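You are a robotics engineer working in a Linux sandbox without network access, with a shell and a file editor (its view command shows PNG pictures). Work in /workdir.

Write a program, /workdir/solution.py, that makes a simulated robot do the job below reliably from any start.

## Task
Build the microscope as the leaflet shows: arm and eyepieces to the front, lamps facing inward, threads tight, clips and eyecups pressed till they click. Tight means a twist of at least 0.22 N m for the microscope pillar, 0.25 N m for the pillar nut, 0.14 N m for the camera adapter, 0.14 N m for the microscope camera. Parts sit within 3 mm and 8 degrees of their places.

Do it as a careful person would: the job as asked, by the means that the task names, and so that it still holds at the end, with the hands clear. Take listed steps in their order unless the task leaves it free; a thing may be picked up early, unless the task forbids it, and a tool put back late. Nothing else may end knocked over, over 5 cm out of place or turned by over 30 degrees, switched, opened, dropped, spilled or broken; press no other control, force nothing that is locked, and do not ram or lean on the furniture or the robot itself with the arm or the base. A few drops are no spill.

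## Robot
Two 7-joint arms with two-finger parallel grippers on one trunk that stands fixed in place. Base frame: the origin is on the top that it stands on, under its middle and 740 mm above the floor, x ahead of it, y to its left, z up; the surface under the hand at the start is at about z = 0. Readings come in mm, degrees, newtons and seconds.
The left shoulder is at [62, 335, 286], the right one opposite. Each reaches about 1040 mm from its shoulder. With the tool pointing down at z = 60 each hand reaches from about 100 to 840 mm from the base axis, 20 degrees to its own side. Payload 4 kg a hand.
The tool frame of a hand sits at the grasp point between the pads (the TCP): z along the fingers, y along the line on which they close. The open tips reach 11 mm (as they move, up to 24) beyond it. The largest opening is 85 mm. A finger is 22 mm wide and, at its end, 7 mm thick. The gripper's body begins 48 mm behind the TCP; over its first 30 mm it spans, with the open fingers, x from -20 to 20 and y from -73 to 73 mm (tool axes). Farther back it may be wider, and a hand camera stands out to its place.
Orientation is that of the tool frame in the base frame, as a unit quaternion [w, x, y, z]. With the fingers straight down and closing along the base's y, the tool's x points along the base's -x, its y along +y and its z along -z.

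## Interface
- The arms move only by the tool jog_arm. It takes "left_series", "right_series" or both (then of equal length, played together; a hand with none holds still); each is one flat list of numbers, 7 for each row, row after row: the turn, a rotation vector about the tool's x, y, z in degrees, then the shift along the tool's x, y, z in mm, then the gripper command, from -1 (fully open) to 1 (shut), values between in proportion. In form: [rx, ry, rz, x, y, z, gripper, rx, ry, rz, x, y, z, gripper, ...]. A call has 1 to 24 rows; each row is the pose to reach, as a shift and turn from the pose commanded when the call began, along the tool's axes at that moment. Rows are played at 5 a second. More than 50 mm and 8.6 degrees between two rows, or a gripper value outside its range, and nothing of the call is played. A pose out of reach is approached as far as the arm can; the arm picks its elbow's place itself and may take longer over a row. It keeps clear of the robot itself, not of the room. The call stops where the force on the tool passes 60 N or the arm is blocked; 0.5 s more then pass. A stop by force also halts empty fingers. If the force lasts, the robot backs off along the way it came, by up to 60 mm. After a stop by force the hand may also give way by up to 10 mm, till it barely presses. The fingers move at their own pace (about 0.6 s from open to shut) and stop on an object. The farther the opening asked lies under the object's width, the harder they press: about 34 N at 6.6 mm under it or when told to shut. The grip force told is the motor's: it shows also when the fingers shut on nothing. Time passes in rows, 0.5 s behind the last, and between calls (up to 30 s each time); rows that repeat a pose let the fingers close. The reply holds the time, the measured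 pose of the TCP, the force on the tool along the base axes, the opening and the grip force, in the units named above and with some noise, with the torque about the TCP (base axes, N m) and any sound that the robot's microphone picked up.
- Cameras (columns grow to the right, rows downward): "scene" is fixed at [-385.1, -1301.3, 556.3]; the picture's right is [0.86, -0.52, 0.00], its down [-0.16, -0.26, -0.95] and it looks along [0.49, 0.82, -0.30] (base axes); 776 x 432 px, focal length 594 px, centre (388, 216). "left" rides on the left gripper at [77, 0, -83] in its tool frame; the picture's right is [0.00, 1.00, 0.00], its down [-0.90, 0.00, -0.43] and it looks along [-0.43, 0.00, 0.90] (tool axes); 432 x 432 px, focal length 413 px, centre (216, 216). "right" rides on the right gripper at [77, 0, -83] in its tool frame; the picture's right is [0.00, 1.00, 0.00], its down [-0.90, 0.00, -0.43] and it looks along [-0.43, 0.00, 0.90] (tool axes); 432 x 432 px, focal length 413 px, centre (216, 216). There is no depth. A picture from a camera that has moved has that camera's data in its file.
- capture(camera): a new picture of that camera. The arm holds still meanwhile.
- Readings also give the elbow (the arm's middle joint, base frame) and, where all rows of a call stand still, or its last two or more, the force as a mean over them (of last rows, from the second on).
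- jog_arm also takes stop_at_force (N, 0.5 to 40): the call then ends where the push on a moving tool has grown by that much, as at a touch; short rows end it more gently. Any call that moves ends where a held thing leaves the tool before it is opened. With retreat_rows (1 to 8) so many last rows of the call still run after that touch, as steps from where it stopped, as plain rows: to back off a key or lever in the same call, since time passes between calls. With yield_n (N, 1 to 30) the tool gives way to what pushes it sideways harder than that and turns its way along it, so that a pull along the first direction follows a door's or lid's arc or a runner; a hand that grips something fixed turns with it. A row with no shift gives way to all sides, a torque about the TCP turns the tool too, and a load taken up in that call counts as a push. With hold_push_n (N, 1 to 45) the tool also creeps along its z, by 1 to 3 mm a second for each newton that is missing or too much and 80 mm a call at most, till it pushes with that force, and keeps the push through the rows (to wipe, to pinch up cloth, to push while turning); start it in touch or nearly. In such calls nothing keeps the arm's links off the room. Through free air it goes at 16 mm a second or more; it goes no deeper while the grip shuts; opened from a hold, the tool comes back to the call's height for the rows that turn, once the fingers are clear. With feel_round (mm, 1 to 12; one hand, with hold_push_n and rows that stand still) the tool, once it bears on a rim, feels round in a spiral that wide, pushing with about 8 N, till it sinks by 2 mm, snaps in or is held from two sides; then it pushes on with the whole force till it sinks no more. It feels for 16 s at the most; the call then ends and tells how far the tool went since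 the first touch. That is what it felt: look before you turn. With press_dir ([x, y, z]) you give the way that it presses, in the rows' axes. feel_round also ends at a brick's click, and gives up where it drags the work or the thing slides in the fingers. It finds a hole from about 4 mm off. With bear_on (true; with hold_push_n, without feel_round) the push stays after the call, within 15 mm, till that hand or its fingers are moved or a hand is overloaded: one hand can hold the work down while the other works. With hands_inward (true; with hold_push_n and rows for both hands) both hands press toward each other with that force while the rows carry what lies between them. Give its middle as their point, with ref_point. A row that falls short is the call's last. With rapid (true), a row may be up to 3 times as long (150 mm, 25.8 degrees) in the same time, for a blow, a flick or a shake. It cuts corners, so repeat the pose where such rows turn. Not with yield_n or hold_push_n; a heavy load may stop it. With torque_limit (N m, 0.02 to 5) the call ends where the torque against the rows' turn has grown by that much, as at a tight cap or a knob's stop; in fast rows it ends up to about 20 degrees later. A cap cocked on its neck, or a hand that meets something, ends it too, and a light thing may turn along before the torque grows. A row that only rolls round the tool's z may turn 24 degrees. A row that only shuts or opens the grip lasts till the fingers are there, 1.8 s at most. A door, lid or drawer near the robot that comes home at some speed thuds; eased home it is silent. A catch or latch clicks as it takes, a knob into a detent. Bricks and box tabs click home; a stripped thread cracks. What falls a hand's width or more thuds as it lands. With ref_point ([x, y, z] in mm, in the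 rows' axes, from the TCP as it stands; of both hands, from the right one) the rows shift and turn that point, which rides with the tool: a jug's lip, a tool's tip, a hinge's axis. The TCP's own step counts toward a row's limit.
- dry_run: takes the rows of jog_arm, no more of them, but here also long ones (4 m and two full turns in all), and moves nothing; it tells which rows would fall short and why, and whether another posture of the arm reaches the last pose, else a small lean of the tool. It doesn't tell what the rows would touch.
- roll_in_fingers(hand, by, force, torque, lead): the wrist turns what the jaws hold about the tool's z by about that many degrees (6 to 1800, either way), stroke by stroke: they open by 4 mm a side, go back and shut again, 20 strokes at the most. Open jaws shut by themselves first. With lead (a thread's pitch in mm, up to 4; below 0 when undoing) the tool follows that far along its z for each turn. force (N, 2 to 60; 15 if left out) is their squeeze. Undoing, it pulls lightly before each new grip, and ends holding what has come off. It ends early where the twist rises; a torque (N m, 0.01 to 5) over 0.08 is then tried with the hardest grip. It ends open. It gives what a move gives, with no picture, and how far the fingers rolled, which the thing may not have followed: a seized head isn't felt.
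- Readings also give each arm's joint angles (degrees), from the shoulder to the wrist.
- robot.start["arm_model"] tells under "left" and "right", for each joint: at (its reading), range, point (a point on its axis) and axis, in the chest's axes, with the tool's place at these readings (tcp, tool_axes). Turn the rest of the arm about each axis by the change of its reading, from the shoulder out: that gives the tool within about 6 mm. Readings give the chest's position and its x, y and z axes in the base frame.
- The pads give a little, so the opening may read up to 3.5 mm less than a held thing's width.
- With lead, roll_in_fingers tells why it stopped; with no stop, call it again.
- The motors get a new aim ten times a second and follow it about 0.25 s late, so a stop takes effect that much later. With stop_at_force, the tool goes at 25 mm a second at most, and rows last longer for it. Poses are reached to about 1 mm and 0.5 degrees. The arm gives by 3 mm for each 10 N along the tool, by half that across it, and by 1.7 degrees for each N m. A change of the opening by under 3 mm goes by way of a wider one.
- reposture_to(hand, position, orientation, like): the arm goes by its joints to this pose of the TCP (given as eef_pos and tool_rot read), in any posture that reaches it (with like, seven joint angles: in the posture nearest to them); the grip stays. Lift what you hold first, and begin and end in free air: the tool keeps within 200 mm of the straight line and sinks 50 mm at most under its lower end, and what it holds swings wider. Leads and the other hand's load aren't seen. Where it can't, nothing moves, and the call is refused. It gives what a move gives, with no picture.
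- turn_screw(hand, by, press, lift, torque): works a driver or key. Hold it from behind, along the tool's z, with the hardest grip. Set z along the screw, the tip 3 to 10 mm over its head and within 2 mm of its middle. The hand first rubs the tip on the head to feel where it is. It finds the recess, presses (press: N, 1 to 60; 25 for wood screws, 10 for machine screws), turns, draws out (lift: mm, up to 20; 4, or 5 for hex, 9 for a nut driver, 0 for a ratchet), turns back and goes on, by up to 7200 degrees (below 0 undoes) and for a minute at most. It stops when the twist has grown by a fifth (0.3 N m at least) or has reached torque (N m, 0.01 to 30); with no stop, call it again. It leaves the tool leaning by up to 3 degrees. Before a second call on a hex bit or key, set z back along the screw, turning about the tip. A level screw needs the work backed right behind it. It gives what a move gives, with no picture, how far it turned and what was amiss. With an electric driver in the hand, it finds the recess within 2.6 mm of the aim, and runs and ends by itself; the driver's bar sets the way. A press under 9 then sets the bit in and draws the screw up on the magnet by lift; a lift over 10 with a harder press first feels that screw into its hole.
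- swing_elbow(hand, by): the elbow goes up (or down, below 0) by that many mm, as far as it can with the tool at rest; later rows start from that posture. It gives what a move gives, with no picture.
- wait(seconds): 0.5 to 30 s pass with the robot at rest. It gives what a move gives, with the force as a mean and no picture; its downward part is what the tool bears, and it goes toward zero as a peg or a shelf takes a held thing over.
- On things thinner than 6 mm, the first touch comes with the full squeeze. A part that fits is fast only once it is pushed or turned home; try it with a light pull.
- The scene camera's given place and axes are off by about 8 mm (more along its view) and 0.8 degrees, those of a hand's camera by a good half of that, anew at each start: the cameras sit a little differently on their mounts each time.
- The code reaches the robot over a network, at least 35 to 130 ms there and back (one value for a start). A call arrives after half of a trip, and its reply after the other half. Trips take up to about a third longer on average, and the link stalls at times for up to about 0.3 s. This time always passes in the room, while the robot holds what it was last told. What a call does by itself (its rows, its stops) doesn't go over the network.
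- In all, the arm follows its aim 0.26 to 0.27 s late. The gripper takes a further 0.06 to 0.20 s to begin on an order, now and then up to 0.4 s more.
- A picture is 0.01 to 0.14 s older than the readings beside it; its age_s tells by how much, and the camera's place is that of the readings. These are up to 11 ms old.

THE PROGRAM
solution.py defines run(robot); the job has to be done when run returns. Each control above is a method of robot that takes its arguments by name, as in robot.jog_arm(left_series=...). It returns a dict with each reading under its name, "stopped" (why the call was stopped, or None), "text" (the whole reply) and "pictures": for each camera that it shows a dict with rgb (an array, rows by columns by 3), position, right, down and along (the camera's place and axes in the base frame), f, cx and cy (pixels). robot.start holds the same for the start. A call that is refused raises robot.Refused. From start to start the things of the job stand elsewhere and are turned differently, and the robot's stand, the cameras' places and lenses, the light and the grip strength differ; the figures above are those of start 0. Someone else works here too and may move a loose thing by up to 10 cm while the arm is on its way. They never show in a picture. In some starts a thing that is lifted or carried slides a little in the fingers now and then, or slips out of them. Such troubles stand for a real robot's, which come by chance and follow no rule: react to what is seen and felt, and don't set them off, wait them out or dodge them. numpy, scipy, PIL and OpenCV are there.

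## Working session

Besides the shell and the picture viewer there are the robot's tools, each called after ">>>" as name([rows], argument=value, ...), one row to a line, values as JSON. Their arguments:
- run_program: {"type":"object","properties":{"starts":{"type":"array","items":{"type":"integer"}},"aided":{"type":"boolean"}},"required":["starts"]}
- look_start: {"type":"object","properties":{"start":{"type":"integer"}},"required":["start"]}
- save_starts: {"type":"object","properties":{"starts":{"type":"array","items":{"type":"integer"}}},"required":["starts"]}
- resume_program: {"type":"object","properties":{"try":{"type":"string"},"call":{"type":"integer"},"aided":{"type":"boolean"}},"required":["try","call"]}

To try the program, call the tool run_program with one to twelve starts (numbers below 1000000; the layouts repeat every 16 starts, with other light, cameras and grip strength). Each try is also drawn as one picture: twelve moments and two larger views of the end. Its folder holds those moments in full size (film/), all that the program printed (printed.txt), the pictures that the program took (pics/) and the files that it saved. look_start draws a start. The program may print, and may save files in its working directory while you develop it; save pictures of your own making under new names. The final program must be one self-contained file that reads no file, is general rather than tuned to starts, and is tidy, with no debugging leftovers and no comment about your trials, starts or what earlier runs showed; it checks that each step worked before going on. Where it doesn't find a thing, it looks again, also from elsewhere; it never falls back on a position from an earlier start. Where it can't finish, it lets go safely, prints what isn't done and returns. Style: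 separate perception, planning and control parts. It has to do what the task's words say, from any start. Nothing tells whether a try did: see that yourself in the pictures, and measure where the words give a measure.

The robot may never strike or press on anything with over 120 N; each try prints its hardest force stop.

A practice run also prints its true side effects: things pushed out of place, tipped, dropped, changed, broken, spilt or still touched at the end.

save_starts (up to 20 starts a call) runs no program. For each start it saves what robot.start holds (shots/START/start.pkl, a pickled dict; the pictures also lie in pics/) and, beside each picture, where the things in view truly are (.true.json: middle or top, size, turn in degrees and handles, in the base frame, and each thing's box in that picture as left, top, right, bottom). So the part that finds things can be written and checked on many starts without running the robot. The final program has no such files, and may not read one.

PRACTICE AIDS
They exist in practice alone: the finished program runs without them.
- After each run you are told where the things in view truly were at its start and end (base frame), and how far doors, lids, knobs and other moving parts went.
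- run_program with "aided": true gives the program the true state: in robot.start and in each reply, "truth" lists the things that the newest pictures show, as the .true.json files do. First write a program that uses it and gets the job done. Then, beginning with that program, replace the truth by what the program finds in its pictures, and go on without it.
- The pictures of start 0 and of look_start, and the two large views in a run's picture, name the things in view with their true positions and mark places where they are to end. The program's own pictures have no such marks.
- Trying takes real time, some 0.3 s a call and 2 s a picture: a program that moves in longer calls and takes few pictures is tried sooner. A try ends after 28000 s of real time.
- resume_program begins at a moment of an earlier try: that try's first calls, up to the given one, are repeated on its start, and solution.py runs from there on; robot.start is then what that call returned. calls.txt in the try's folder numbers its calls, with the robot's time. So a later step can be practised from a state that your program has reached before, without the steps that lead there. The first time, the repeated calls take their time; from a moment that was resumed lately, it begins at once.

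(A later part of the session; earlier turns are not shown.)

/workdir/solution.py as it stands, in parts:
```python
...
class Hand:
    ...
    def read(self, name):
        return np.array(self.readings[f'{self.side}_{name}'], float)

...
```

```bash
cd /workdir && cat src/36_finding.py src/50_planning.py
```

```text
@dataclass(eq=False)
class Part(Body):
    kind: str
    quality: float = 0.0

    @property
    def middle(self):
        return apply(self.pose, self.mesh.middle)

    @property
    def cloud(self):
        return apply(self.pose, self.mesh.cloud)

    @property
    def lean(self):
        return angle_between(self.pose[:3, 2], UP)


def usual_poses(kind):
    """How a part stands when it is laid out: in its rack or on the desk."""
    return [{'disc': shift(z=12), 'clip': shift(z=7), 'lamp': shift(z=3.3) @ turn('y', 3)}.get(kind, np.eye(4))]


@lru_cache(maxsize=None)
def fallen_poses(kind):
    """The other ways in which a part may lie."""
    mesh, poses = MESHES[kind], usual_poses(kind)
    sideways = [(1, 0, 0)] if SYMMETRY[kind] < 360 else [(1, 0, 0), (-1, 0, 0), (0, 1, 0), (0, -1, 0)]
    for down in [(0, 0, -1), *sideways, (0, 0, 1)]:
        pose = mesh.toppled(np.array(down, float))
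        pose = shift(-pose[0, 3], -pose[1, 3], 1.5 if kind in ('clip', 'lamp') else 0) @ pose
        if all(angle_between(pose[2, :3], known[2, :3]) > 5 or abs(pose[2, 3] - known[2, 3]) > 3 for known in poses):
            poses.append(pose)
    return poses[1:]


class Volume:
    """What some views show at each point of a grid over the desk: the mean likeness to each material,
    and in the last plane whether any of them sees the bare desk through that point."""

    CELL, LAYER, LAYERS = 3.0, 5.0, 44

    def __init__(self, views, low, high, fixtures):
        self.low = np.array(low, float)
        self.shape = tuple(np.ceil((high - self.low)[::-1] / self.CELL).astype(int))
        self.planes = np.zeros((self.LAYERS, len(TINTS) + 1, *self.shape), np.uint8)
        images = []
        for view in views:
            seen = ~view.silhouette(view.own_parts + fixtures, 2)[..., None]
            likeness = np.dstack([view.likeness[..., :WOOD], np.ones_like(seen), view.likeness[..., WOOD]])
            images.append((likeness * seen * 255).astype(np.uint8))
        for layer, planes in enumerate(self.planes):
            total, clear = np.zeros((*self.shape, WOOD + 1), np.uint16), planes[-1]
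            for view, image in zip(views, images):
                window, values = self.slice_of(view, image, layer * self.LAYER)
                if values is not None:
                    total[window] += values[..., :-1]
                    clear[window] = np.maximum(clear[window], values[..., -1])
            planes[:WOOD] = (total[..., :-1] * (255 / np.maximum(total[..., -1:], 330, dtype=np.float32))).transpose(2, 0, 1)

    def slice_of(self, view, image, z):
        """The window of the grid that a view covers at a height, and what its image holds there."""
        corners = view.on_plane([[0, 0], [0, 1], [1, 0], [1, 1]] * view.size, z)[:, :2]
        cells = np.clip((corners - self.low) / self.CELL, 0, self.shape[::-1]).astype(int)
        (left, top), (right, bottom) = cells.min(0), cells.max(0)
        if left == right or top == bottom or view.eye[2] < z + 40:
            return None, None
        origin = np.r_[self.low + self.CELL * np.array([left, top]), z]
        lens = np.array([[view.focal, 0, view.centre[0]], [0, view.focal, view.centre[1]], [0, 0, 1]])
        warp = lens @ view.pose[:3, :3].T @ np.c_[self.CELL * np.eye(3)[:, :2], origin - view.eye]
        values = cv2.warpPerspective(image, warp, (int(right - left), int(bottom - top)),
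                                     flags=cv2.INTER_LINEAR | cv2.WARP_INVERSE_MAP)
        return np.s_[top:bottom, left:right], values

    def mean_over(self, points, channels=itertools.repeat(-1)):
        """For each place of the grid, the mean of the given planes at points that lie so far from it."""
        cells = np.rint(points / [self.CELL, self.CELL, self.LAYER]).astype(int)
        rows, columns = self.shape
        total = np.zeros(self.shape, np.uint16)
        for (u, v, layer), channel in zip(cells, channels):
            if abs(u) < columns and abs(v) < rows and layer < self.LAYERS:
                total[max(-v, 0):rows - max(v, 0), max(-u, 0):columns - max(u, 0)] += \
                    self.planes[layer, channel, max(v, 0):rows - max(-v, 0), max(u, 0):columns - max(-u, 0)]
        return total * np.float32(1 / 255 / len(points))

    def candidates(self, kind, rest, count):
        """The likeliest poses of a part that lies as in the given pose, with their scores."""
        mesh = MESHES[kind]
        tops, materials, shell = probes(mesh, rest)
        core = tops[:30] * np.c_[np.ones((30, 2)), np.linspace(0.6, 1, 30)][:len(tops)]
        period = SYMMETRY[kind] if rest[2, 2] ** 2 > 0.99 else 360
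        yaws = np.linspace(0, period, int(np.radians(period) * np.abs(tops[:, :2]).max() / 8) + 1, endpoint=False)
        best, best_yaw = np.zeros(self.shape, np.float32), np.zeros(self.shape)
        for yaw in yaws:
            turned = turn('z', yaw)
            score = (self.mean_over(apply(turned, tops), materials) * self.mean_over(apply(turned, shell)) ** 2
                     * (1 - self.mean_over(apply(turned, core))))
            best_yaw[score > best] = yaw
            best = np.maximum(best, score)
        found = []
        for _ in range(count):
            _, score, _, (u, v) = cv2.minMaxLoc(best)
            found.append((score, shift(*self.low + self.CELL * np.array([u, v])) @ turn('z', best_yaw[v, u]) @ rest))
            cv2.circle(best, (u, v), 5, 0, -1)
        return found


def probes(mesh, pose):
    """Points on the top of a solid with their materials, and points in the air closely round it."""
    points, faces = mesh.scatter(1500)
    points, normals = apply(pose, points), mesh.normals[faces] @ pose[:3, :3].T
    order = np.argsort(-points[:, 2])
    tops = order[np.unique(np.floor(points[order, :2] / 2.5), axis=0, return_index=True)[1]]
    tops = tops[normals[tops, 2] > -0.1]
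    above = cKDTree(points[tops, :2]).query_ball_point(points[tops, :2], 2.5)
    tops = tops[[points[tops[near], 2].max() < points[top, 2] + 6 for top, near in zip(tops, above)]]
    shell = points + 5.5 * normals
    outside = ConvexHull(points[:, :2]).equations @ np.c_[shell[:, :2], np.ones(len(shell))].T
    shell = shell[(outside.max(0) > 3.5) & (shell[:, 2] > 0)]
    tops = thinned(tops, 70)
    return points[tops], mesh.materials[faces[tops]], thinned(shell, 70)


def thinned(items, count):
    return items[np.random.default_rng(0).permutation(len(items))[:count]]


def colour_match(body, views, others=()):
    """The share of a body's surface that has the right colour in the views."""
    points, faces = body.mesh.scatter(400)
    points, normals = apply(body.pose, points), body.mesh.normals[faces] @ body.pose[:3, :3].T
    right, total = 0.0, 1e-6
    for view in views:
        pixels, _ = view.project(points)
        weights = (unit(view.eye - points) * normals).sum(1) * view.inside(pixels)
        shown = np.flatnonzero(weights > 0.2)
        shown = shown[~view.hidden(points[shown], [body, *others, *view.own_parts])]
        materials = body.mesh.materials[faces[shown]]
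        likeness = view.likeness[tuple(np.rint(pixels[shown]).astype(int).T[::-1])]
        match = likeness[np.arange(len(shown)), materials]
        mirrored = np.where(materials == CHROME, likeness[:, WOOD] * (normals[shown, 2] < 0.6), 0)
        right += weights[shown] @ np.maximum(match, mirrored)
        total += weights[shown].sum()
    return right / total


def views_of(point, views, count):
    """The views that show a point best."""
    def worth(view):
        pixel, depth = view.project(point)
        return depth * (1 + (np.abs(pixel - view.centre).max() / view.centre[0]) ** 4)
    return sorted((view for view in views if view.inside(view.project(point)[0], 8) and view.project(point)[1] > 60
                   and not view.hidden(point[None], view.own_parts)[0]), key=worth)[:count]


def examine(kind, pose, views, others):
    """Fits a part near a pose and judges how well it explains the views."""
    part = Part(MESHES[kind], pose, kind)
    views = views_of(part.middle, views, 4)
    if views:
        near = [other for other in others if np.linalg.norm(other.pose[:2, 3] - pose[:2, 3]) < 220]
        turning = 250 / part.mesh.radius if SYMMETRY[kind] or part.lean % 180 > 5 else 0
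        loose = kind in ('clip', 'lamp')
        fit = fit_pose(part, views, [2.5, 2.5, 1.5 * loose, 2 * loose, 2 * loose, turning], near)
        part.pose = fit.pose
        part.quality = fit.support * colour_match(part, views, near)
        part.info = (fit.support, len(views))  # DEBUG
    return part


# ======================================================================
# Planning
# ======================================================================

HANGING = turn('x', 180)


class Linkage:
    """What an arm reaches with its elbow up.  A posture is six numbers: the bearing,
    distance and height of the wrist from the shoulder, the tool's lean (two) and its roll."""

    NEAREST, FARTHEST = 252, 729

    def __init__(self, start, side):
        model = start['arm_model'][side]
        points, axes = np.array(model['point']), np.array(model['axis'])
        self.shoulder = np.r_[points[0, :2], points[1, 2]] + start['chest position']
        self.upper = abs((points[3] - points[1]) @ axes[2])
        self.fore = abs((points[5] - points[3]) @ axes[4])
        self.tool = abs((model['tcp'] - points[5]) @ axes[6])
        self.signs = np.sign(axes[0, 2]) * np.array([1, 0, -1, 0, -1, 0, -1]) + [0, 1, 0, 1, 0, 1, 0]

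    def wrist(self, pose):
        return pose[:3, 3] - self.tool * pose[:3, 2]

    def posture(self, pose):
        x, y, z = self.wrist(pose) - self.shoulder
        bearing = heading((x, y))
        local = turn('z', -bearing) @ pose
        lean = unit(np.array([local[1, 2], -local[0, 2]])) * angle_between(local[:3, 2], -UP)
        roll = -heading((from_twist(np.r_[0, 0, 0, -lean, 0]) @ local)[:3, 0])
        return np.r_[bearing, np.hypot(x, y), z, lean, roll]

    def pose(self, posture):
        bearing, distance, height, *lean, roll = posture
        return (shift(*self.shoulder) @ turn('z', bearing) @ shift(distance, 0, height)
                @ from_twist([0, 0, 0, *lean, 0]) @ HANGING @ turn('z', roll) @ shift(z=self.tool))

    def within_reach(self, posture):
        """The posture with the wrist drawn in or pushed out as far as it must be."""
        limits = np.sqrt(np.maximum(np.square([self.NEAREST, self.FARTHEST]) - posture[2] ** 2, 0))
        return np.r_[posture[0], np.clip(posture[1], *limits), posture[2:]]

    def joints(self, pose):
        """The joint angles (times the signs, as the arm reads them), or None where the wrist is out of reach."""
        x, y, z = self.wrist(pose) - self.shoulder
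        span = np.sqrt(x * x + y * y + z * z)
        if not self.NEAREST - 3 < span < self.FARTHEST + 3:
            return None
        elbow = np.arccos((span ** 2 - self.upper ** 2 - self.fore ** 2) / (2 * self.upper * self.fore))
        lift = np.arccos(z / span) - np.arctan2(self.fore * np.sin(elbow), self.upper + self.fore * np.cos(elbow))
        bearing, lift, elbow = heading((x, y)), np.degrees(lift), np.degrees(elbow)
        rest = turn('y', -lift - elbow) @ turn('z', -bearing) @ pose
        twist, bend = heading(rest[:2, 2]), np.degrees(np.arccos(np.clip(rest[2, 2], -1, 1)))
        roll = heading((rest[2, 0], -rest[2, 1]))
        if abs(twist) > 110:
            twist, bend, roll = wrap(twist + 180), -bend, wrap(roll + 180)
        return np.array([bearing, lift, 0, elbow, twist, bend, roll])

    def elbow(self, joints):
        return self.shoulder + apply(turn('z', joints[0]) @ turn('y', joints[1]), [0, 0, self.upper])

    def strain(self, pose):
        """How awkward a pose is; infinite where the arm doesn't reach it."""
        joints = self.joints(pose)
        if joints is None:
            return np.inf
        bearing, _, _, elbow, twist, bend, roll = joints
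        if abs(bearing) > 150 or abs(bend) > 112 or abs(roll) > 160 or abs(wrap(twist + roll)) > 165:
            return np.inf
        return (ramp(elbow, 40, 15) + ramp(elbow, 132, 143) + ramp(abs(roll), 45, 120) + ramp(bend, 25, 0) / 2
                + ramp(abs(bend), 95, 112) + ramp(abs(twist), 30, 100) + ramp(abs(bearing), 90, 140))


def ramp(value, start, end):
    """A cost that is 0 up to the start, and has grown to 1 at the end."""
    return max((value - start) / (end - start), 0) ** 2


class Room:
    """The things that a hand must keep clear of, as a cloud of points above the desk."""

    FAR = 30.0

    def __init__(self, clouds):
        self.points = np.vstack(clouds).astype(np.float32)
        self.high = self.points[self.points[:, 2] > 170]

    def clearance(self, pose, boxes, desk=True):
        """The least distance from some boxes, which ride on a pose, to the things and to the desk."""
        middles, halves = boxes.mean(2), np.ptp(boxes, axis=2) / 2
        local = (self.points - pose[:3, 3].astype(np.float32)) @ pose[:3, :3].astype(np.float32)
        low, high = boxes[..., 0].min(0) - self.FAR, boxes[..., 1].max(0) + self.FAR
        for axis in (1, 0, 2):
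            local = local[(local[:, axis] > low[axis]) & (local[:, axis] < high[axis])]
        result = self.FAR
        if len(local):
            outside = np.abs(local[:, None] - middles) - halves
            result = min(result, np.sqrt(np.square(np.maximum(outside, 0)).sum(2).min()) + min(outside.max(2).min(), 0))
        if desk:
            result = min(result, (pose[2, 3] + middles @ pose[2, :3] - halves @ np.abs(pose[2, :3])).min())
        return result

    def arm_clearance(self, linkage, pose):
        """The least distance from the links between the gripper and the elbow."""
        joints = linkage.joints(pose)
        if joints is None:
            return -np.inf
        chain = [apply(pose, [0, 0, -220]), linkage.wrist(pose), linkage.elbow(joints)]
        result = min(chain[0][2], chain[1][2])
        for a, b in zip(chain, chain[1:]):
            share = np.clip((self.high - a) @ (b - a) / ((b - a) @ (b - a)), 0, 1)
            result = np.linalg.norm(self.high - a - share[:, None] * (b - a), axis=1).min(initial=result)
        return result - 55


def grasp_pose(kind, azimuth, tilt):
    """The tool in a part's frame.  A tilted pad has its lowest corner near the part's axis."""
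    grip = GRIPS[kind]
    angle = np.radians(abs(tilt))
    corner = 11 * max(1 - abs(tilt) / 40, 0)
    tip = shift(np.sign(tilt) * (corner - 11 * np.cos(angle)), 0, grip.floor + 11 * np.sin(angle))
    return shift(grip.centre) @ turn('z', azimuth) @ tip @ turn('y', tilt) @ HANGING @ shift(z=-fingertip_reach(grip.width))


def swept_back(boxes, distance):
    """The room that some boxes take as they come in along their z."""
    boxes = boxes.copy()
    boxes[:, 2, 0] -= distance
    return boxes


def load_box(mesh, pose):
    """The bounds of a held part in the tool frame."""
    points = apply(pose, mesh.cloud)
    return np.c_[points.min(0), points.max(0)][None]


def opening_for(kind, room=6.0):
    return min(GRIPS[kind].width + 2 * room, 85)


@dataclass
class Transfer:
    """How a hand brings a part to a goal: the grasp in the part's frame, and the part's pose at the goal."""
    side: str
    grasp: np.ndarray
    goal: np.ndarray
    cost: float


STAND_OFF = 80.0      # a hand looks at a part from this far back, and comes in from there


class Planner:
    def __init__(self, linkages):
        self.linkages = linkages

    def station_cost(self, side, room, kind, part_pose, grasp, way_out, margin):
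        """The cost of working at a part with a grasp: coming in open, and moving it along a way."""
        linkage = self.linkages[side]
        tool = part_pose @ grasp
        poses = [tool, tool @ shift(z=-STAND_OFF), shift(*way_out) @ tool]
        cost = max(linkage.strain(pose) for pose in poses)
        if cost == np.inf:
            return cost
        opened, shut = hand_boxes(opening_for(kind, margin)), hand_boxes(GRIPS[kind].width)
        tips = room.clearance(tool, np.vstack([opened[:2], shut[:2]]))
        rest = room.clearance(tool, swept_back(opened[2:], STAND_OFF))
        if tips < 0.5 or rest < 2.5:
            return np.inf
        steps = int(np.linalg.norm(way_out) // 30) + 1
        rest = min(rest, *(room.clearance(shift(*way_out * k / steps) @ tool, shut[2:]) for k in range(1, steps + 1)))
        links = min(room.arm_clearance(linkage, pose) for pose in poses)
        if rest < 2.5 or links < 10:
            return np.inf
        return cost + 2 * ramp(rest, 16, 2.5) + ramp(tips, 6, 0) / 2 + ramp(links, 60, 10)

    def transfer(self, part, room, goal, depth, tilts, sides=('left', 'right')):
        """The best way to take a part and bring it to a goal, or None."""
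        kind = part.kind
        grip, symmetry = GRIPS[kind], SYMMETRY[kind]
        own = Room([part.mesh.cloud])
        best = None
        for tilt, side in itertools.product(sorted(tilts, key=abs), sides):
            fixed = abs(tilt) / 30
            if abs(tilt) > grip.most_tilt or (best and best.cost <= fixed):
                continue
            grasps = {azimuth: grasp_pose(kind, azimuth, tilt) for azimuth in grip.azimuths}
            picks = {azimuth: self.station_cost(side, room, kind, part.pose, grasp, UP * 40, 6)
                     for azimuth, grasp in grasps.items()
                     if own.clearance(grasp, hand_boxes(grip.width)[4:], desk=False) > -1.5}
            if min(picks.values(), default=np.inf) == np.inf:
                continue
            places = {azimuth: self.station_cost(side, room, kind, goal, grasps[azimuth], goal[:3, 2] * (depth + 15), 4)
                      for azimuth in picks}
            for first, second in itertools.product(picks, places):
                cost = fixed + picks[first] + places[second]
                if (symmetry == 0 or (second - first) % symmetry == 0) and cost < (best.cost if best else np.inf):
                    best = Transfer(side, grasps[first], goal @ turn('z', second - first), cost)
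        return best

    def route(self, side, room, start, goal, boxes):
        """Poses from the start to the goal that pass over the things in between, or None."""
        linkage = self.linkages[side]
        ends = linkage.posture(start), linkage.posture(goal)
        wanted = min(25, room.clearance(start, boxes) - 2, room.clearance(goal, boxes) - 2)
        top = max(start[2, 3], goal[2, 3])
        for height in (None, *np.arange(top, 620, 45)):
            stations = list(ends)
            if height is not None:
                stations[1:1] = [end + np.r_[0, 0, height - pose[2, 3], 0, 0, 0] for end, pose in zip(ends, (start, goal))]
            poses = [start]
            for a, b in zip(stations, stations[1:]):
                size = np.abs(b - a) * [0.017 * max(a[1], b[1]), 1, 1, 6, 6, 2]
                for share in np.linspace(0, 1, int(np.linalg.norm(size) // 20) + 2)[1:]:
                    poses.append(linkage.pose(linkage.within_reach(a + (b - a) * share)))
            poses[-1] = goal
            if all(room.clearance(pose, boxes) > wanted and room.arm_clearance(linkage, pose) > min(wanted, 10)
                   for pose in poses[1:-1]):
                return poses
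        return None
```

```bash
cd /workdir && cat src/60_control.py; cat s1.py; cat lib.py sv.py; cat t3.py; cat mk.sh; cat lst.py
```

```text
# ======================================================================
# Control
# ======================================================================

class Trouble(Exception):
    """Something didn't go as planned."""


def paced(poses, stride, swing):
    """Poses along a path, one for each row, that start and end gently."""
    costs = [max(distance / stride, angle / swing) for distance, angle in map(gap, poses, poses[1:])]
    marks = np.r_[0, np.cumsum(costs)] + 1e-9 * np.arange(len(poses))
    count = int(np.ceil(marks[-1] + (1.2 if marks[-1] > 1 else 0)))
    paces = np.minimum(np.minimum(np.arange(count), np.arange(count)[::-1]) * 0.6 + 0.4, 1)
    places = np.interp(np.cumsum(paces) / paces.sum() * marks[-1], marks, np.arange(len(poses)))
    return [between(poses[i], poses[i + 1], place - i) for place in places for i in [min(int(place), len(poses) - 2)]]


class Hand:
    """An arm with its gripper and its camera."""

    def __init__(self, robot, readings, side):
        self.robot, self.readings, self.side = robot, readings, side
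        self.linkage = Linkage(robot.start, side)
        self.command = -1.0
        self.mount_error = np.eye(4)

    def read(self, name):
        return np.array(self.readings[f'{self.side}_{name}'], float)

    @property
    def pose(self):
        return make_pose(Rotation.from_quat(np.roll(self.read('tool_rot'), -1)).as_matrix(), self.read('eef_pos'))

    @property
    def width(self):
        return float(self.read('width'))

    def call(self, control, **arguments):
        reply = getattr(self.robot, control)(**arguments)
        self.readings.update(reply)
        return reply

    def jog(self, moves, **options):
        """Plays moves given in the tool's frame; returns why they stopped, or None."""
        rows = [float(value) for move in moves for value in (*np.roll(to_twist(move), 3), self.command)]
        return self.call('jog_arm', **{f'{self.side}_series': rows}, **options)['stopped']

    def follow(self, poses, stride=46.0, swing=8.0, **options):
        rows, origin = paced(poses, stride, swing), poses[0]
        for first in range(0, len(rows), 21):
            chunk = rows[first:first + 21]
            stopped = self.jog([inverse(origin) @ pose for pose in chunk], **options)
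            if stopped:
                return stopped
            origin = chunk[-1]
        return None

    def glide(self, goal, stride=46.0, **options):
        return self.follow([self.pose, goal], stride, **options)

    def slide(self, vector, stride=46.0, **options):
        """Moves by a vector given in the base frame."""
        return self.glide(shift(*vector) @ self.pose, stride, **options)

    def rest(self, seconds=0.5):
        """Waits, and returns the mean force on the tool."""
        self.call('wait', seconds=seconds)
        return self.read('mean force')

    def settle(self, goal, tolerance=0.4):
        """Trims the pose till it is at the goal."""
        self.rest()
        for _ in range(4):
            distance, angle = gap(self.pose, goal)
            if distance < tolerance and angle < 0.3:
                break
            self.glide(goal)

    def set_opening(self, width):
        self.command = float(np.clip(1 - width / 42.5, -1, 1))
        self.jog([np.eye(4)] * 2)

    def look(self, load=()):
        for _ in range(4):
            before = self.pose
            self.rest()
            if gap(before, self.pose)[0] < 0.5:
                break
        picture = self.robot.capture(camera=self.side)['pictures'][self.side]
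        fingers = Body(Mesh([block(*box, DARK) for box in finger_boxes(self.width)]), self.pose)
        return View(picture, self.side, self.mount_error, [fingers, *load])

    def reposture(self, goal):
        rotation = np.roll(Rotation.from_matrix(goal[:3, :3]).as_quat(), 1)
        self.call('reposture_to', hand=self.side, position=goal[:3, 3].tolist(), orientation=rotation.tolist(),
                  like=(self.linkage.joints(goal) * self.linkage.signs).tolist())
import pickle
np.set_printoptions(precision=1,suppress=True,linewidth=160)
def camera_pose(target, distance, azimuth, slant):
    return shift(*target) @ turn('z', azimuth) @ turn('y', slant) @ shift(z=distance) @ HANGING @ turn('z', 90)
def run(robot):
    rd=dict(robot.start); H={k:Hand(robot,rd,k) for k in('left','right')}
    pl=Planner({k:h.linkage for k,h in H.items()}); room=Room([np.array([[0,0,0.]])])
    park={'left':[35,330,400,0,0,0],'right':[-80,400,380,0,0,0]}
    out=[]; mount={}
    for k,h in H.items():
        mount[k]=inverse(h.pose)@View(robot.start['pictures'][k],k).told
        h.slide([0,0,390-h.pose[2,3]])
    for k in('right','left'):
        try: H[k].reposture(H[k].linkage.pose(park[k]))
        except robot.Refused as e: print('REFUSED',k,e)
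        print(k,H[k].read('joint angles'),rd['time'])
    def travel(k,goal):
        h=H[k]; st=h.follow(pl.route(k,room,h.pose,goal,hand_boxes(85)))
        d=gap(h.pose,goal); e=np.linalg.norm(h.read('elbow')-h.linkage.elbow(h.linkage.joints(goal)))
        if st or d[0]>8 or e>60: print('travel',k,st,np.array(d),round(e),h.read('joint angles').round(),[l[:150] for l in rd['text'].split('\n') if 'short' in l])
        if e>60: h.call('swing_elbow',hand=k,by=300)
    for k,ys in (('left',(290,100,-90)),('right',(-850,-660,-470,-280))):
        h=H[k]; h.set_opening(0); print('grip',k,h.read('finger_force'),h.width); h.command=-1.
        for r,y in enumerate(ys):
            cols=[(130,22,-45),(330,10,0),(530,0,45)][::1 if r%2==0 else -1]
            for x,slant,roll in cols:
                b=heading(np.array([x,y])-h.linkage.shoulder[:2])
                c=[]
                for dr in (0,-20,20,-45,45,-70,70):
                    for dist in (470,430):
                        T=camera_pose([x,y,0],dist,b+roll*(1 if r%2 else -1)+dr,slant)@inverse(mount[k])
                        c.append((h.linkage.strain(T)+abs(dr)/100+(470-dist)/200,T))
                cost,T=min(c,key=lambda a:a[0])
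                if cost>2: print('skip',x,y,cost); continue
                travel(k,T); v=h.look()
                out.append(dict(side=k,rgb=v.rgb,told=v.told,pose=v.told,f=v.focal,hand=h.pose,width=h.width,joints=h.read('joint angles'),elbow=h.read('elbow')))
        travel(k,h.linkage.pose(park[k]))
    pickle.dump(dict(views=out,start={k:v for k,v in robot.start.items()}),open('survey.pkl','wb')); print('t',rd['time'])
import glob,pickle,time,sys
for _f in sorted(glob.glob('/workdir/src/*.py')): exec(compile(open(_f).read(),_f,'exec'))
np.set_printoptions(precision=2,suppress=True,linewidth=160)
def loadv(f,width=None):
    d=pickle.load(open(f,'rb')); T=d['told']
    v=View(dict(rgb=d['rgb'],position=T[:3,3],right=T[:3,0],down=T[:3,1],along=T[:3,2],f=d['f'],cx=d['rgb'].shape[1]/2,cy=d['rgb'].shape[0]/2),d.get('side')); v.pose=d['pose']; v.d=d
    if d.get('hand') is not None and d.get('width') is not None: v.own_parts=[Body(Mesh([block(*b,DARK) for b in finger_boxes(d['width'])]),d['hand'])]
    return v
def draw(body,v,others=(),size=340,pad=12):
    o=Outline(body,v,others)
    if not len(o.index): return np.zeros((size,size,3),np.uint8)
    c=(o.pixels.min(0)+o.pixels.max(0))/2; r=np.ptp(o.pixels,axis=0).max()/2+pad; k=size/2/r
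    im=cv2.warpAffine(v.rgb[...,::-1].copy(),np.array([[k,0,size/2-k*c[0]],[0,k,size/2-k*c[1]]]),(size,size),flags=cv2.INTER_CUBIC)
    im=(255*(im/255)**.75).astype(np.uint8)
    pl,f=o.nearest(np.zeros(len(o.index)),1.0)
    for p,ff in zip((o.pixels-c)*k+size/2,f): cv2.circle(im,(int(p[0]*16),int(p[1]*16)),14,(0,255,0) if ff>.3 else (0,0,255),-1,cv2.LINE_AA,4)
    return im
def sheet(ims,out='/workdir/tmp/a.png',cols=5):
    ims=list(ims)
    while len(ims)%cols: ims.append(ims[0]*0)
    cv2.imwrite(out,np.vstack([np.hstack(ims[i:i+cols]) for i in range(0,len(ims),cols)]))
exec(open('/workdir/lib.py').read())
def load_survey(run):
    d=pickle.load(open(f'/workdir/runs/{run}/survey.pkl','rb')); out=[]
    for q in d['views']:
        T=q['told']; v=View(dict(rgb=q['rgb'],position=T[:3,3],right=T[:3,0],down=T[:3,1],along=T[:3,2],f=q["f"],cx=216,cy=216),q["side"])
        v.own_parts=[Body(Mesh([block(*b,DARK) for b in finger_boxes(q['width'])]),q['hand'])]; v.side=q['side']; v.d=q; out.append(v)
    return out,d['start']
if __name__=='__main__':
    V,_=load_survey(sys.argv[1]); sheet([cv2.resize(v.rgb[...,::-1],(260,260),interpolation=cv2.INTER_AREA) for v in V],cols=6)
exec(open('/workdir/sv.py').read().split("if __name__")[0])
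import json,os
NAMES={'microscope base':'base','stage disc':'disc','stage clip':'clip','side lamp':'lamp','microscope pillar':'pillar','riser sleeve':'sleeve','focus arm':'arm','pillar collar':'collar','pillar nut':'nut','zoom body':'zoom','viewing head':'head','relay lens':'relay','camera adapter':'adapter','microscope camera':'camera','eyepiece':'eyepiece','eyecup':'eyecup'}
def truth(n):
    out=[]
    for f in glob.glob(f'/workdir/shots/{n%16}/pics/*.true.json'):
        T=json.load(open(f)); T=T['things'] if isinstance(T,dict) else T
        for t in T:
            e=(NAMES.get(t['name'],t['name']),tuple(t['centre']))
            if e not in out: out.append(e)
    return out
def calibrated(r):
    V,s=load_survey(r); f=f'/workdir/tmp/cal_{r}.pkl'
    if not os.path.exists(f): calibrate(V,{'left':np.eye(4),'right':np.eye(4)}); pickle.dump([v.pose for v in V],open(f,'wb'))
    for v,p in zip(V,pickle.load(open(f,'rb'))): v.pose=p
    return V,s
def fixtures(s): return [Body(PEDESTAL,shift(*Linkage(s,k).shoulder[:2])) for k in('left','right')]+[Body(MAST,np.eye(4))]
if __name__=='__main__':
  for r in sys.argv[1:]:
    V,s=calibrated(r); T=truth(int(r.split('start')[1])); t=time.time(); fx=fixtures(s)
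    vol=Volume(V,(-60,-1000),np.array((740,460)),fx); print('vol',time.time()-t)
    for k in MESHES:
        t=time.time(); C=vol.candidates(k,usual_poses(k)[0],5); t1=time.time()-t; o=[]
        for sc,p in C:
            q=examine(k,p,V,fx); near=min(T,key=lambda e:np.linalg.norm(q.middle[:2]-e[1][:2])); d=np.linalg.norm(q.middle[:2]-near[1][:2])
            o.append('%.2f/%.2f/%.2f %s'%(sc,q.info[0],q.quality,(('OK%.1f'%d if near[0]==k else near[0]) if d<25 else '(%d,%d)'%tuple(q.middle[:2]))))
        print('%-8s %.1f %.1f'%(k,t1,time.time()-t-t1),' | '.join(o))
#!/bin/bash
cat src/*.py "$@" > solution.py
import json,sys,pickle
for s in range(16):
    seen={}
    for c in ['scene','left','right']:
        d=json.load(open(f'shots/{s}/pics/000_{c}.true.json'))
        for t in d['things']:
            seen[(t['name'],tuple(t['centre']))]=t
    st=pickle.load(open(f'shots/{s}/start.pkl','rb'))
    print('=== start',s,'L',st['left_eef_pos'],'R',st['right_eef_pos'],'scene',st['pictures']['scene']['position'],st['pictures']['scene']['f'],st['pictures']['left']['f'], st['chest position'])
    for k in sorted(seen):
        t=seen[k]
        print('  ',t['name'],[int(x) for x in t['centre']],[int(x) for x in t['size']],int(t['yaw']),t['tilt'],[int(x) for x in t['foot_top_z']],{a:b for a,b in t.items() if a not in('name','centre','size','yaw','tilt','foot_top_z','box')} or '')
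```

```bash
cd /workdir && cat x0.py; cat x2.py
```

```text
import pickle,os,time
np.set_printoptions(precision=2,suppress=True,linewidth=160)
@dataclass(eq=False)
class Part(Body):
    kind:str
class Count:
    def __init__(s,r): s.r=r; s.n=0; s.start=r.start; s.Refused=r.Refused
    def __getattr__(s,k):
        f=getattr(s.r,k)
        def g(**a):
            s.n+=1; return f(**a)
        return g
def mk(k,x,y,yaw=0,z=0): return Part(MESHES[k],shift(x,y,z)@turn('z',yaw),k)
def draw(body,v,others=(),size=340):
    o=Outline(body,v,others)
    if not len(o.index): return np.zeros((size,size,3),np.uint8)
    c=(o.pixels.min(0)+o.pixels.max(0))/2; r=np.ptp(o.pixels,axis=0).max()/2+12; k=size/2/r
    im=cv2.warpAffine(v.rgb[...,::-1].copy(),np.array([[k,0,size/2-k*c[0]],[0,k,size/2-k*c[1]]]),(size,size),flags=cv2.INTER_CUBIC)
    im=(255*(im/255)**.75).astype(np.uint8)
    pl,f=o.nearest(np.zeros(len(o.index)),1.0)
    for p,ff in zip((o.pixels-c)*k+size/2,f): cv2.circle(im,(int(p[0]*16),int(p[1]*16)),12,(0,255,0) if ff>.3 else (0,0,255),-1,cv2.LINE_AA,4)
    return im
class X:
    def __init__(s,robot,state=None):
        s.r=Count(robot); s.rd=dict(robot.start); s.h={k:Hand(s.r,s.rd,k) for k in('left','right')}
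        s.h['left'].mount_error=from_twist([-3.25,-4.2,1.48,.03,-.44,-.15]); s.h['right'].mount_error=from_twist([-.77,-1.06,11.56,.19,-.01,-.15])
        s.pl=Planner({k:h.linkage for k,h in s.h.items()})
        s.parts=[mk('base',341,-9,1),mk('disc',265,267,0,12),mk('clip',279,197,-5,7),mk('clip',275,155,-5,7),mk('lamp',435,278,-92,3),mk('lamp',505,276,-92,3),mk('pillar',631,204),mk('sleeve',484,-243),mk('arm',447,151),mk('collar',340,253),mk('nut',174,237),mk('zoom',148,75),mk('head',326,-189,187),mk('relay',42,-217),mk('adapter',326,-341),mk('camera',411,-361,-109),mk('eyepiece',145,-172),mk('eyepiece',245,-193),mk('eyecup',229,-307)]
        for p in s.parts[4:6]: p.pose=p.pose@turn('y',3)
        s.built={'base':s.parts[0]}; s.held=None; s.views={}
        if state:
            d=pickle.load(open(state,'rb'))
            if len(d['poses'])>len(s.parts): s.parts.append(mk('eyecup',0,0))
            for p,q in zip(s.parts,d['poses']): p.pose=q
            s.built={k:s.parts[i] for k,i in d['built'].items()}; s.r.n=d['n']
            for k in s.h: s.h[k].command=d['cmd'][k]
            s.held=d['held'] and (d['held'][0],s.parts[d['held'][1]],*d['held'][2:])
            s.rd.update(d['rd']); s.rd.update(robot.start)
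    def save(s,name):
        pickle.dump(dict(poses=[p.pose for p in s.parts],built={k:s.parts.index(p) for k,p in s.built.items()},n=s.r.n,cmd={k:h.command for k,h in s.h.items()},
            held=s.held and (s.held[0],s.parts.index(s.held[1]),*s.held[2:]),rd={k:v for k,v in s.rd.items() if k not in('pictures','truth')}),open(name+'.pkl','wb')); print('SAVED',name,'call',s.r.n,'t',s.rd['time'])
    def keep(s,name,v,**k):
        pickle.dump(dict(rgb=v.rgb,told=v.told,pose=v.pose,f=v.focal,hand=v.own_parts[0].pose if v.own_parts else None,width=k.pop('width',None),poses=[(p.kind,p.pose) for p in s.parts],**k),open('v_'+name.replace(' ','_')+'.pkl','wb'))
        cv2.imwrite('v_'+name.replace(' ','_')+'.png',v.rgb[...,::-1])
    def room(s,skip=None):
        cl=[apply(q.pose,q.mesh.cloud) for q in s.parts if q is not skip]
        for h in s.h.values(): cl.append(apply(shift(*h.linkage.shoulder[:2]),Mesh([lathe([(48,0,WHITE),(48,165)])]).cloud))
        return Room(cl)
    def parkpose(s,k): return s.h[k].linkage.pose([35,330,400,0,0,0] if k=='left' else [-80,400,380,0,0,0])
    def travel(s,k,goal,skip=None):
        o='left' if k=='right' else 'right'
        if gap(s.h[o].pose,s.parkpose(o))[0]>20 and gap(goal,s.parkpose(k))[0]>1: s.travel(o,s.parkpose(o))
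        h=s.h[k]; boxes=hand_boxes(h.width)
        if s.held and s.held[0]==k: skip=s.held[1]; boxes=np.vstack([boxes,load_box(skip.mesh,s.held[2])])
        path=s.pl.route(k,s.room(skip),h.pose,goal,boxes)
        if path is None: raise Trouble('no route')
        st=h.follow(path)
        if abs(h.read('joint angles')[2])>25: h.call('swing_elbow',hand=k,by=300)
        d=gap(h.pose,goal)
        if st or d[0]>8:
            print('travel',k,st,np.array(d),h.read('joint angles').round(),(h.linkage.joints(goal)*h.linkage.signs).round(),[l for l in s.rd['text'].split('\n') if not l.startswith(('left_','right_','chest','time'))],h.read('elbow'),s.h[o].read('elbow'))
            raise Trouble('short')
    def begin(s):
        for k in ('right','left'): s.h[k].reposture(s.parkpose(k))
    def pick(s,step,tilts=None,sides=('left','right')):
        p=[p for p in s.parts if p.kind==step.kind and p not in s.built.values()][0]
        goal=s.built[step.onto].pose@step.seat; room=s.room(p)
        tr=s.pl.transfer(p,room,goal,step.depth,tilts or ([0] if step.torque else [0,15,-15,25,-25,35,-35,45,-45]),sides)
        h=s.h[tr.side]; print('==',step.name,tr.side,'cost',round(tr.cost,2),'tilt',round(angle_between(tr.grasp[:3,2],-UP)))
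        h.command=-1.; s.travel(tr.side,p.pose@tr.grasp@shift(z=-STAND_OFF))
        v=h.look(); others=[q for q in s.parts if q is not p]
        sym=SYMMETRY[p.kind]>0
        f=fit_pose(p,[v],[5,5,0,0,0,4*sym] if p.kind!='lamp' else [3,3,0,1,1,2],[q for q in others if np.linalg.norm(q.pose[:3,3]-p.pose[:3,3])<200])
        print('  fit',to_twist(f.pose@inverse(p.pose))[3:],f.pose[:3,3]-p.pose[:3,3],round(f.support,2)); p.pose=f.pose; s.keep(step.name+'_pre',v,width=85,fit=f.pose,kind=p.kind)
        if f.support<.35: raise Trouble('lost')
        tool=p.pose@tr.grasp; h.command=1-opening_for(p.kind)/42.5
        top=max(apply(inverse(tr.grasp),p.mesh.cloud)[:,2].min(),-40)
        back=24-top+4
        h.glide(tool@shift(z=-back)); h.settle(tool@shift(z=-back),.8)
        st=h.glide(tool,12,stop_at_force=6); h.settle(tool)
        print('  at',st,to_twist(inverse(tool)@h.pose)); h.set_opening(0); f0=h.rest()
        inhand=inverse(h.pose)@p.pose
        print('  grip',h.width,h.read('finger_force'),f0,'off',(inverse(tool)@h.pose)[:3,3])
        h.slide([0,0,40],25); v=h.look(); print('  weight',h.read('mean force'),h.read('torque'),h.width)
        f=fit_pose(Body(p.mesh,h.pose@inhand),[v],[1,1,1,1,1,1*sym],pivot=h.pose@inhand@shift(z=GRIPS[p.kind].floor+8))
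        print('  inhand',to_twist(inverse(h.pose@inhand)@f.pose),round(f.support,2)); s.keep(step.name+'_held',v,width=h.width,fit=f.pose,kind=p.kind,inhand=inhand)
        # centre along the closing axis
        c=apply(inhand,[GRIPS[p.kind].centre,0,GRIPS[p.kind].floor+8]); inhand=shift(y=-c[1])@inhand
        s.held=(tr.side,p,inhand,tr.goal)
    def hover(s,step,gap_=12):
        k,p,inhand,goal=s.held; h=s.h[k]
        T=goal@shift(z=step.depth+gap_)@inverse(inhand)
        s.travel(k,goal@shift(z=step.depth+45)@inverse(inhand)); v=h.look()
        f=fit_pose(Body(p.mesh,h.pose@inhand),[v],[1,1,1,1,1,1*(SYMMETRY[p.kind]>0)],pivot=h.pose@inhand@shift(z=GRIPS[p.kind].floor+8))
        print('  hover inhand',to_twist(inverse(h.pose@inhand)@f.pose),round(f.support,2),h.width); s.keep(step.name+'_hover',v,width=h.width,fit=f.pose,kind=p.kind,inhand=inhand)
        h.glide(T); h.settle(T); s.f0=h.rest(); s.where('hover')
    def where(s,tag,rest=True):
        k,p,inhand,goal=s.held; h=s.h[k]
        f=h.rest() if rest else h.read('ft_force')
        t=to_twist(inverse(goal)@h.pose@inhand)
        print('  ',tag,t,'F',(f-s.f0)@goal[:3,:3],'T',h.read('torque'),'w',h.width,s.sounds()); return t
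    def sounds(s):
        o=s.__dict__.setdefault('heard',[]); s.heard=[]; return o or ''
    def down(s,d,force,stride=6,**k):
        kk,p,inhand,goal=s.held; h=s.h[kk]
        st=h.slide(-goal[:3,2]*d,stride,stop_at_force=force,**k); s.hear(); return s.where(f'down{force} {bool(st)}')
    def hear(s):
        t=s.rd.pop('sound',None) or s.rd.pop('heard',None)
        if t: s.__dict__.setdefault('heard',[]).append(t)
    def press(s,force,feel=0,rows=5):
        kk,p,inhand,goal=s.held; h=s.h[kk]
        d=(-goal[:3,2]@h.pose[:3,:3]).tolist()
        h.jog([np.eye(4)]*rows,hold_push_n=force,press_dir=d,**({'feel_round':feel} if feel else {})); print('   >',s.rd['text'].split('time:')[0][-300:].strip()); s.hear()
        return s.where(f'press{force}')
    def release(s,step):
        k,p,inhand,goal=s.held; h=s.h[k]
        p.pose=goal; h.set_opening(opening_for(p.kind,4)); s.held=None; s.built[step.name]=p
        h.glide(h.pose@shift(z=-STAND_OFF),30); v=h.look()
        f=fit_pose(p,[v],[1,1,1,0,0,1*(SYMMETRY[p.kind]>0)],[q for q in s.built.values() if q is not p],pivot=p.pose)
        print('  after',to_twist(inverse(p.pose)@f.pose),round(f.support,2)); s.keep(step.name+'_after',v,width=h.width,kind=p.kind,fit=f.pose)
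    def base(s):
        b=s.parts[0]
        for k in ('right','left'):
            vs=[]
            for i,roll in enumerate((-50,50)):
                l=s.h[k].linkage; az=heading(b.pose[:2,3]-l.shoulder[:2])
                s.travel(k,shift(*b.pose[:2,3],210)@turn('z',az+roll)@HANGING@shift(x=40)); vs.append(s.h[k].look()); s.keep(f'base_{k}{i}',vs[-1],width=85)
                f=fit_pose(b,vs[-1:],[3,3,0,0,0,2]); print('base',k,f.pose[:3,3],round(heading(f.pose[:3,0]),2),round(f.support,2))
            b.pose=fit_pose(b,vs,[3,3,0,0,0,2]).pose
S={s.name:s for s in STEPS}
def roll(x,by,**k):
    kk,p,inhand,goal=x.held; h=x.h[kk]
    r=h.call('roll_in_fingers',hand=kk,by=by,**k); print('   roll',by,k,{a:b for a,b in r.items() if not a.startswith(('left_','right_','chest','text','pictures','left j','right j'))}); x.hear(); return x.where('rolled')
def stroke(x,deg,step=20,push=5,limit=.3,**o):
    kk,p,inhand,goal=x.held; h=x.h[kk]; n=int(np.ceil(abs(deg)/step)); a=h.pose
    st=h.jog([turn('z',deg*(k+1)/n) for k in range(n)],**({'hold_push_n':push} if push else {}),torque_limit=limit,**o); x.hear()
    t=to_twist(inverse(a)@h.pose); print('   stroke',deg,st and st[:40],'dz %.2f turned %.1f'%(t[2],t[5]),'z %.1f'%h.pose[2,3],h.read('ft_force'),h.read('torque'),h.read('joint angles')[[2,6]],x.sounds(),'xy',(h.pose[:2,3]-a[:2,3]))
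    if t[2]>4: raise Trouble('slid')
    return st
def back(x,deg,w):
    kk,p,inhand,goal=x.held; h=x.h[kk]; n=int(np.ceil(abs(deg)/23))
    h.set_opening(w); h.jog([turn('z',-deg*(k+1)/n) for k in range(n)]); h.set_opening(0)
def seat(x,st,force=4,push=6):
    x.down(st.depth+20,force,10 if st.depth>40 else 6)
    for i in range(6):
        t=x.press(push)
        if abs(t[2])<1.5 or abs((x.h[x.held[0]].read('mean force')-x.f0)@x.held[3][:3,2])>.7*push: break
        x.down(max(t[2],0)+5,force+2,10)
    if abs(t[2])>2.5:
        t=x.press(10,feel=4); print(x.rd['text'][-300:]); x.down(t[2]+5,force+2,10); t=x.press(push)
    if t[2]>6: x.save('stuck'); raise Trouble('not in')

def screw(x,st,limit):
    k,p,inhand,goal=x.held; h=x.h[k]; w=85 if p.kind=='camera' else GRIPS[p.kind].width+12; t=x.rd['time']
    j=h.read('joint angles')[6]*(1 if k=='left' else -1); total=0
    first=90-j; 
    if first>10: stroke(x,first,12,push=5,limit=limit); total+=first
    for i in range(20):
        h.set_opening(w); h.jog([turn('z',-12*(q+1)) for q in range(15)]); h.set_opening(0)
        a=h.pose; stop=stroke(x,180,12,push=0,limit=limit); total+=abs(to_twist(inverse(a)@h.pose)[5])
        if stop: break
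    print('  total',total,x.rd['time']-t); x.where('screwed')
def truth(x,*names):
    r=x.r.capture(camera='scene'); T=r['truth']; T=T['things'] if isinstance(T,dict) else T
    print('   TRUTH',[(t['name'].split()[-1],t['centre'],t['yaw']) for t in T if any(n in t['name'] for n in names)])
def rows_to(h,goal,deg,step):
    n=max(int(np.ceil(abs(deg)/step)),1); a=h.pose
    d=(goal[:3,3]-a[:3,3]); d[2]=0; d=d@a[:3,:3]
    return [shift(*d*min((q+1)/3,1))@turn('z',deg*(q+1)/n) for q in range(n)]
def stroke2(x,axis,deg,step,push,limit):
    h=x.h[x.held[0]]; a=h.pose
    st=h.jog(rows_to(h,axis,deg,step),**({'hold_push_n':push} if push else {}),torque_limit=limit); x.hear()
    t=to_twist(inverse(a)@h.pose); print('   stroke',deg,bool(st),'dz %.2f turned %.1f'%(t[2],t[5]),'z %.1f'%h.pose[2,3],h.read('ft_force'),h.read('torque'),h.read('joint angles')[[2,6]],x.sounds(),'xy',(h.pose[:2,3]-axis[:2,3]))
    if t[2]>4: raise Trouble('slid')
    return st,t[5]
def regrip(x,axis,z,w,to=-85):
    h=x.h[x.held[0]]; h.set_opening(w); j=h.read('joint angles')[6]*(1 if h.side=='left' else -1)
    deg=to-j; a=h.pose
    rows=rows_to(h,axis,deg,12); h.jog([shift(z=a[2,3]-z)@r for r in rows]); 
    h.settle(make_pose(h.pose[:3,:3],[*axis[:2,3],z])); h.set_opening(0); print('      grip F',h.read('ft_force'),h.width)
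```

```bash
cd /workdir && ./mk.sh s1.py && python3 -c "import ast;ast.parse(open('solution.py').read())"
```

```text
(no output)
```

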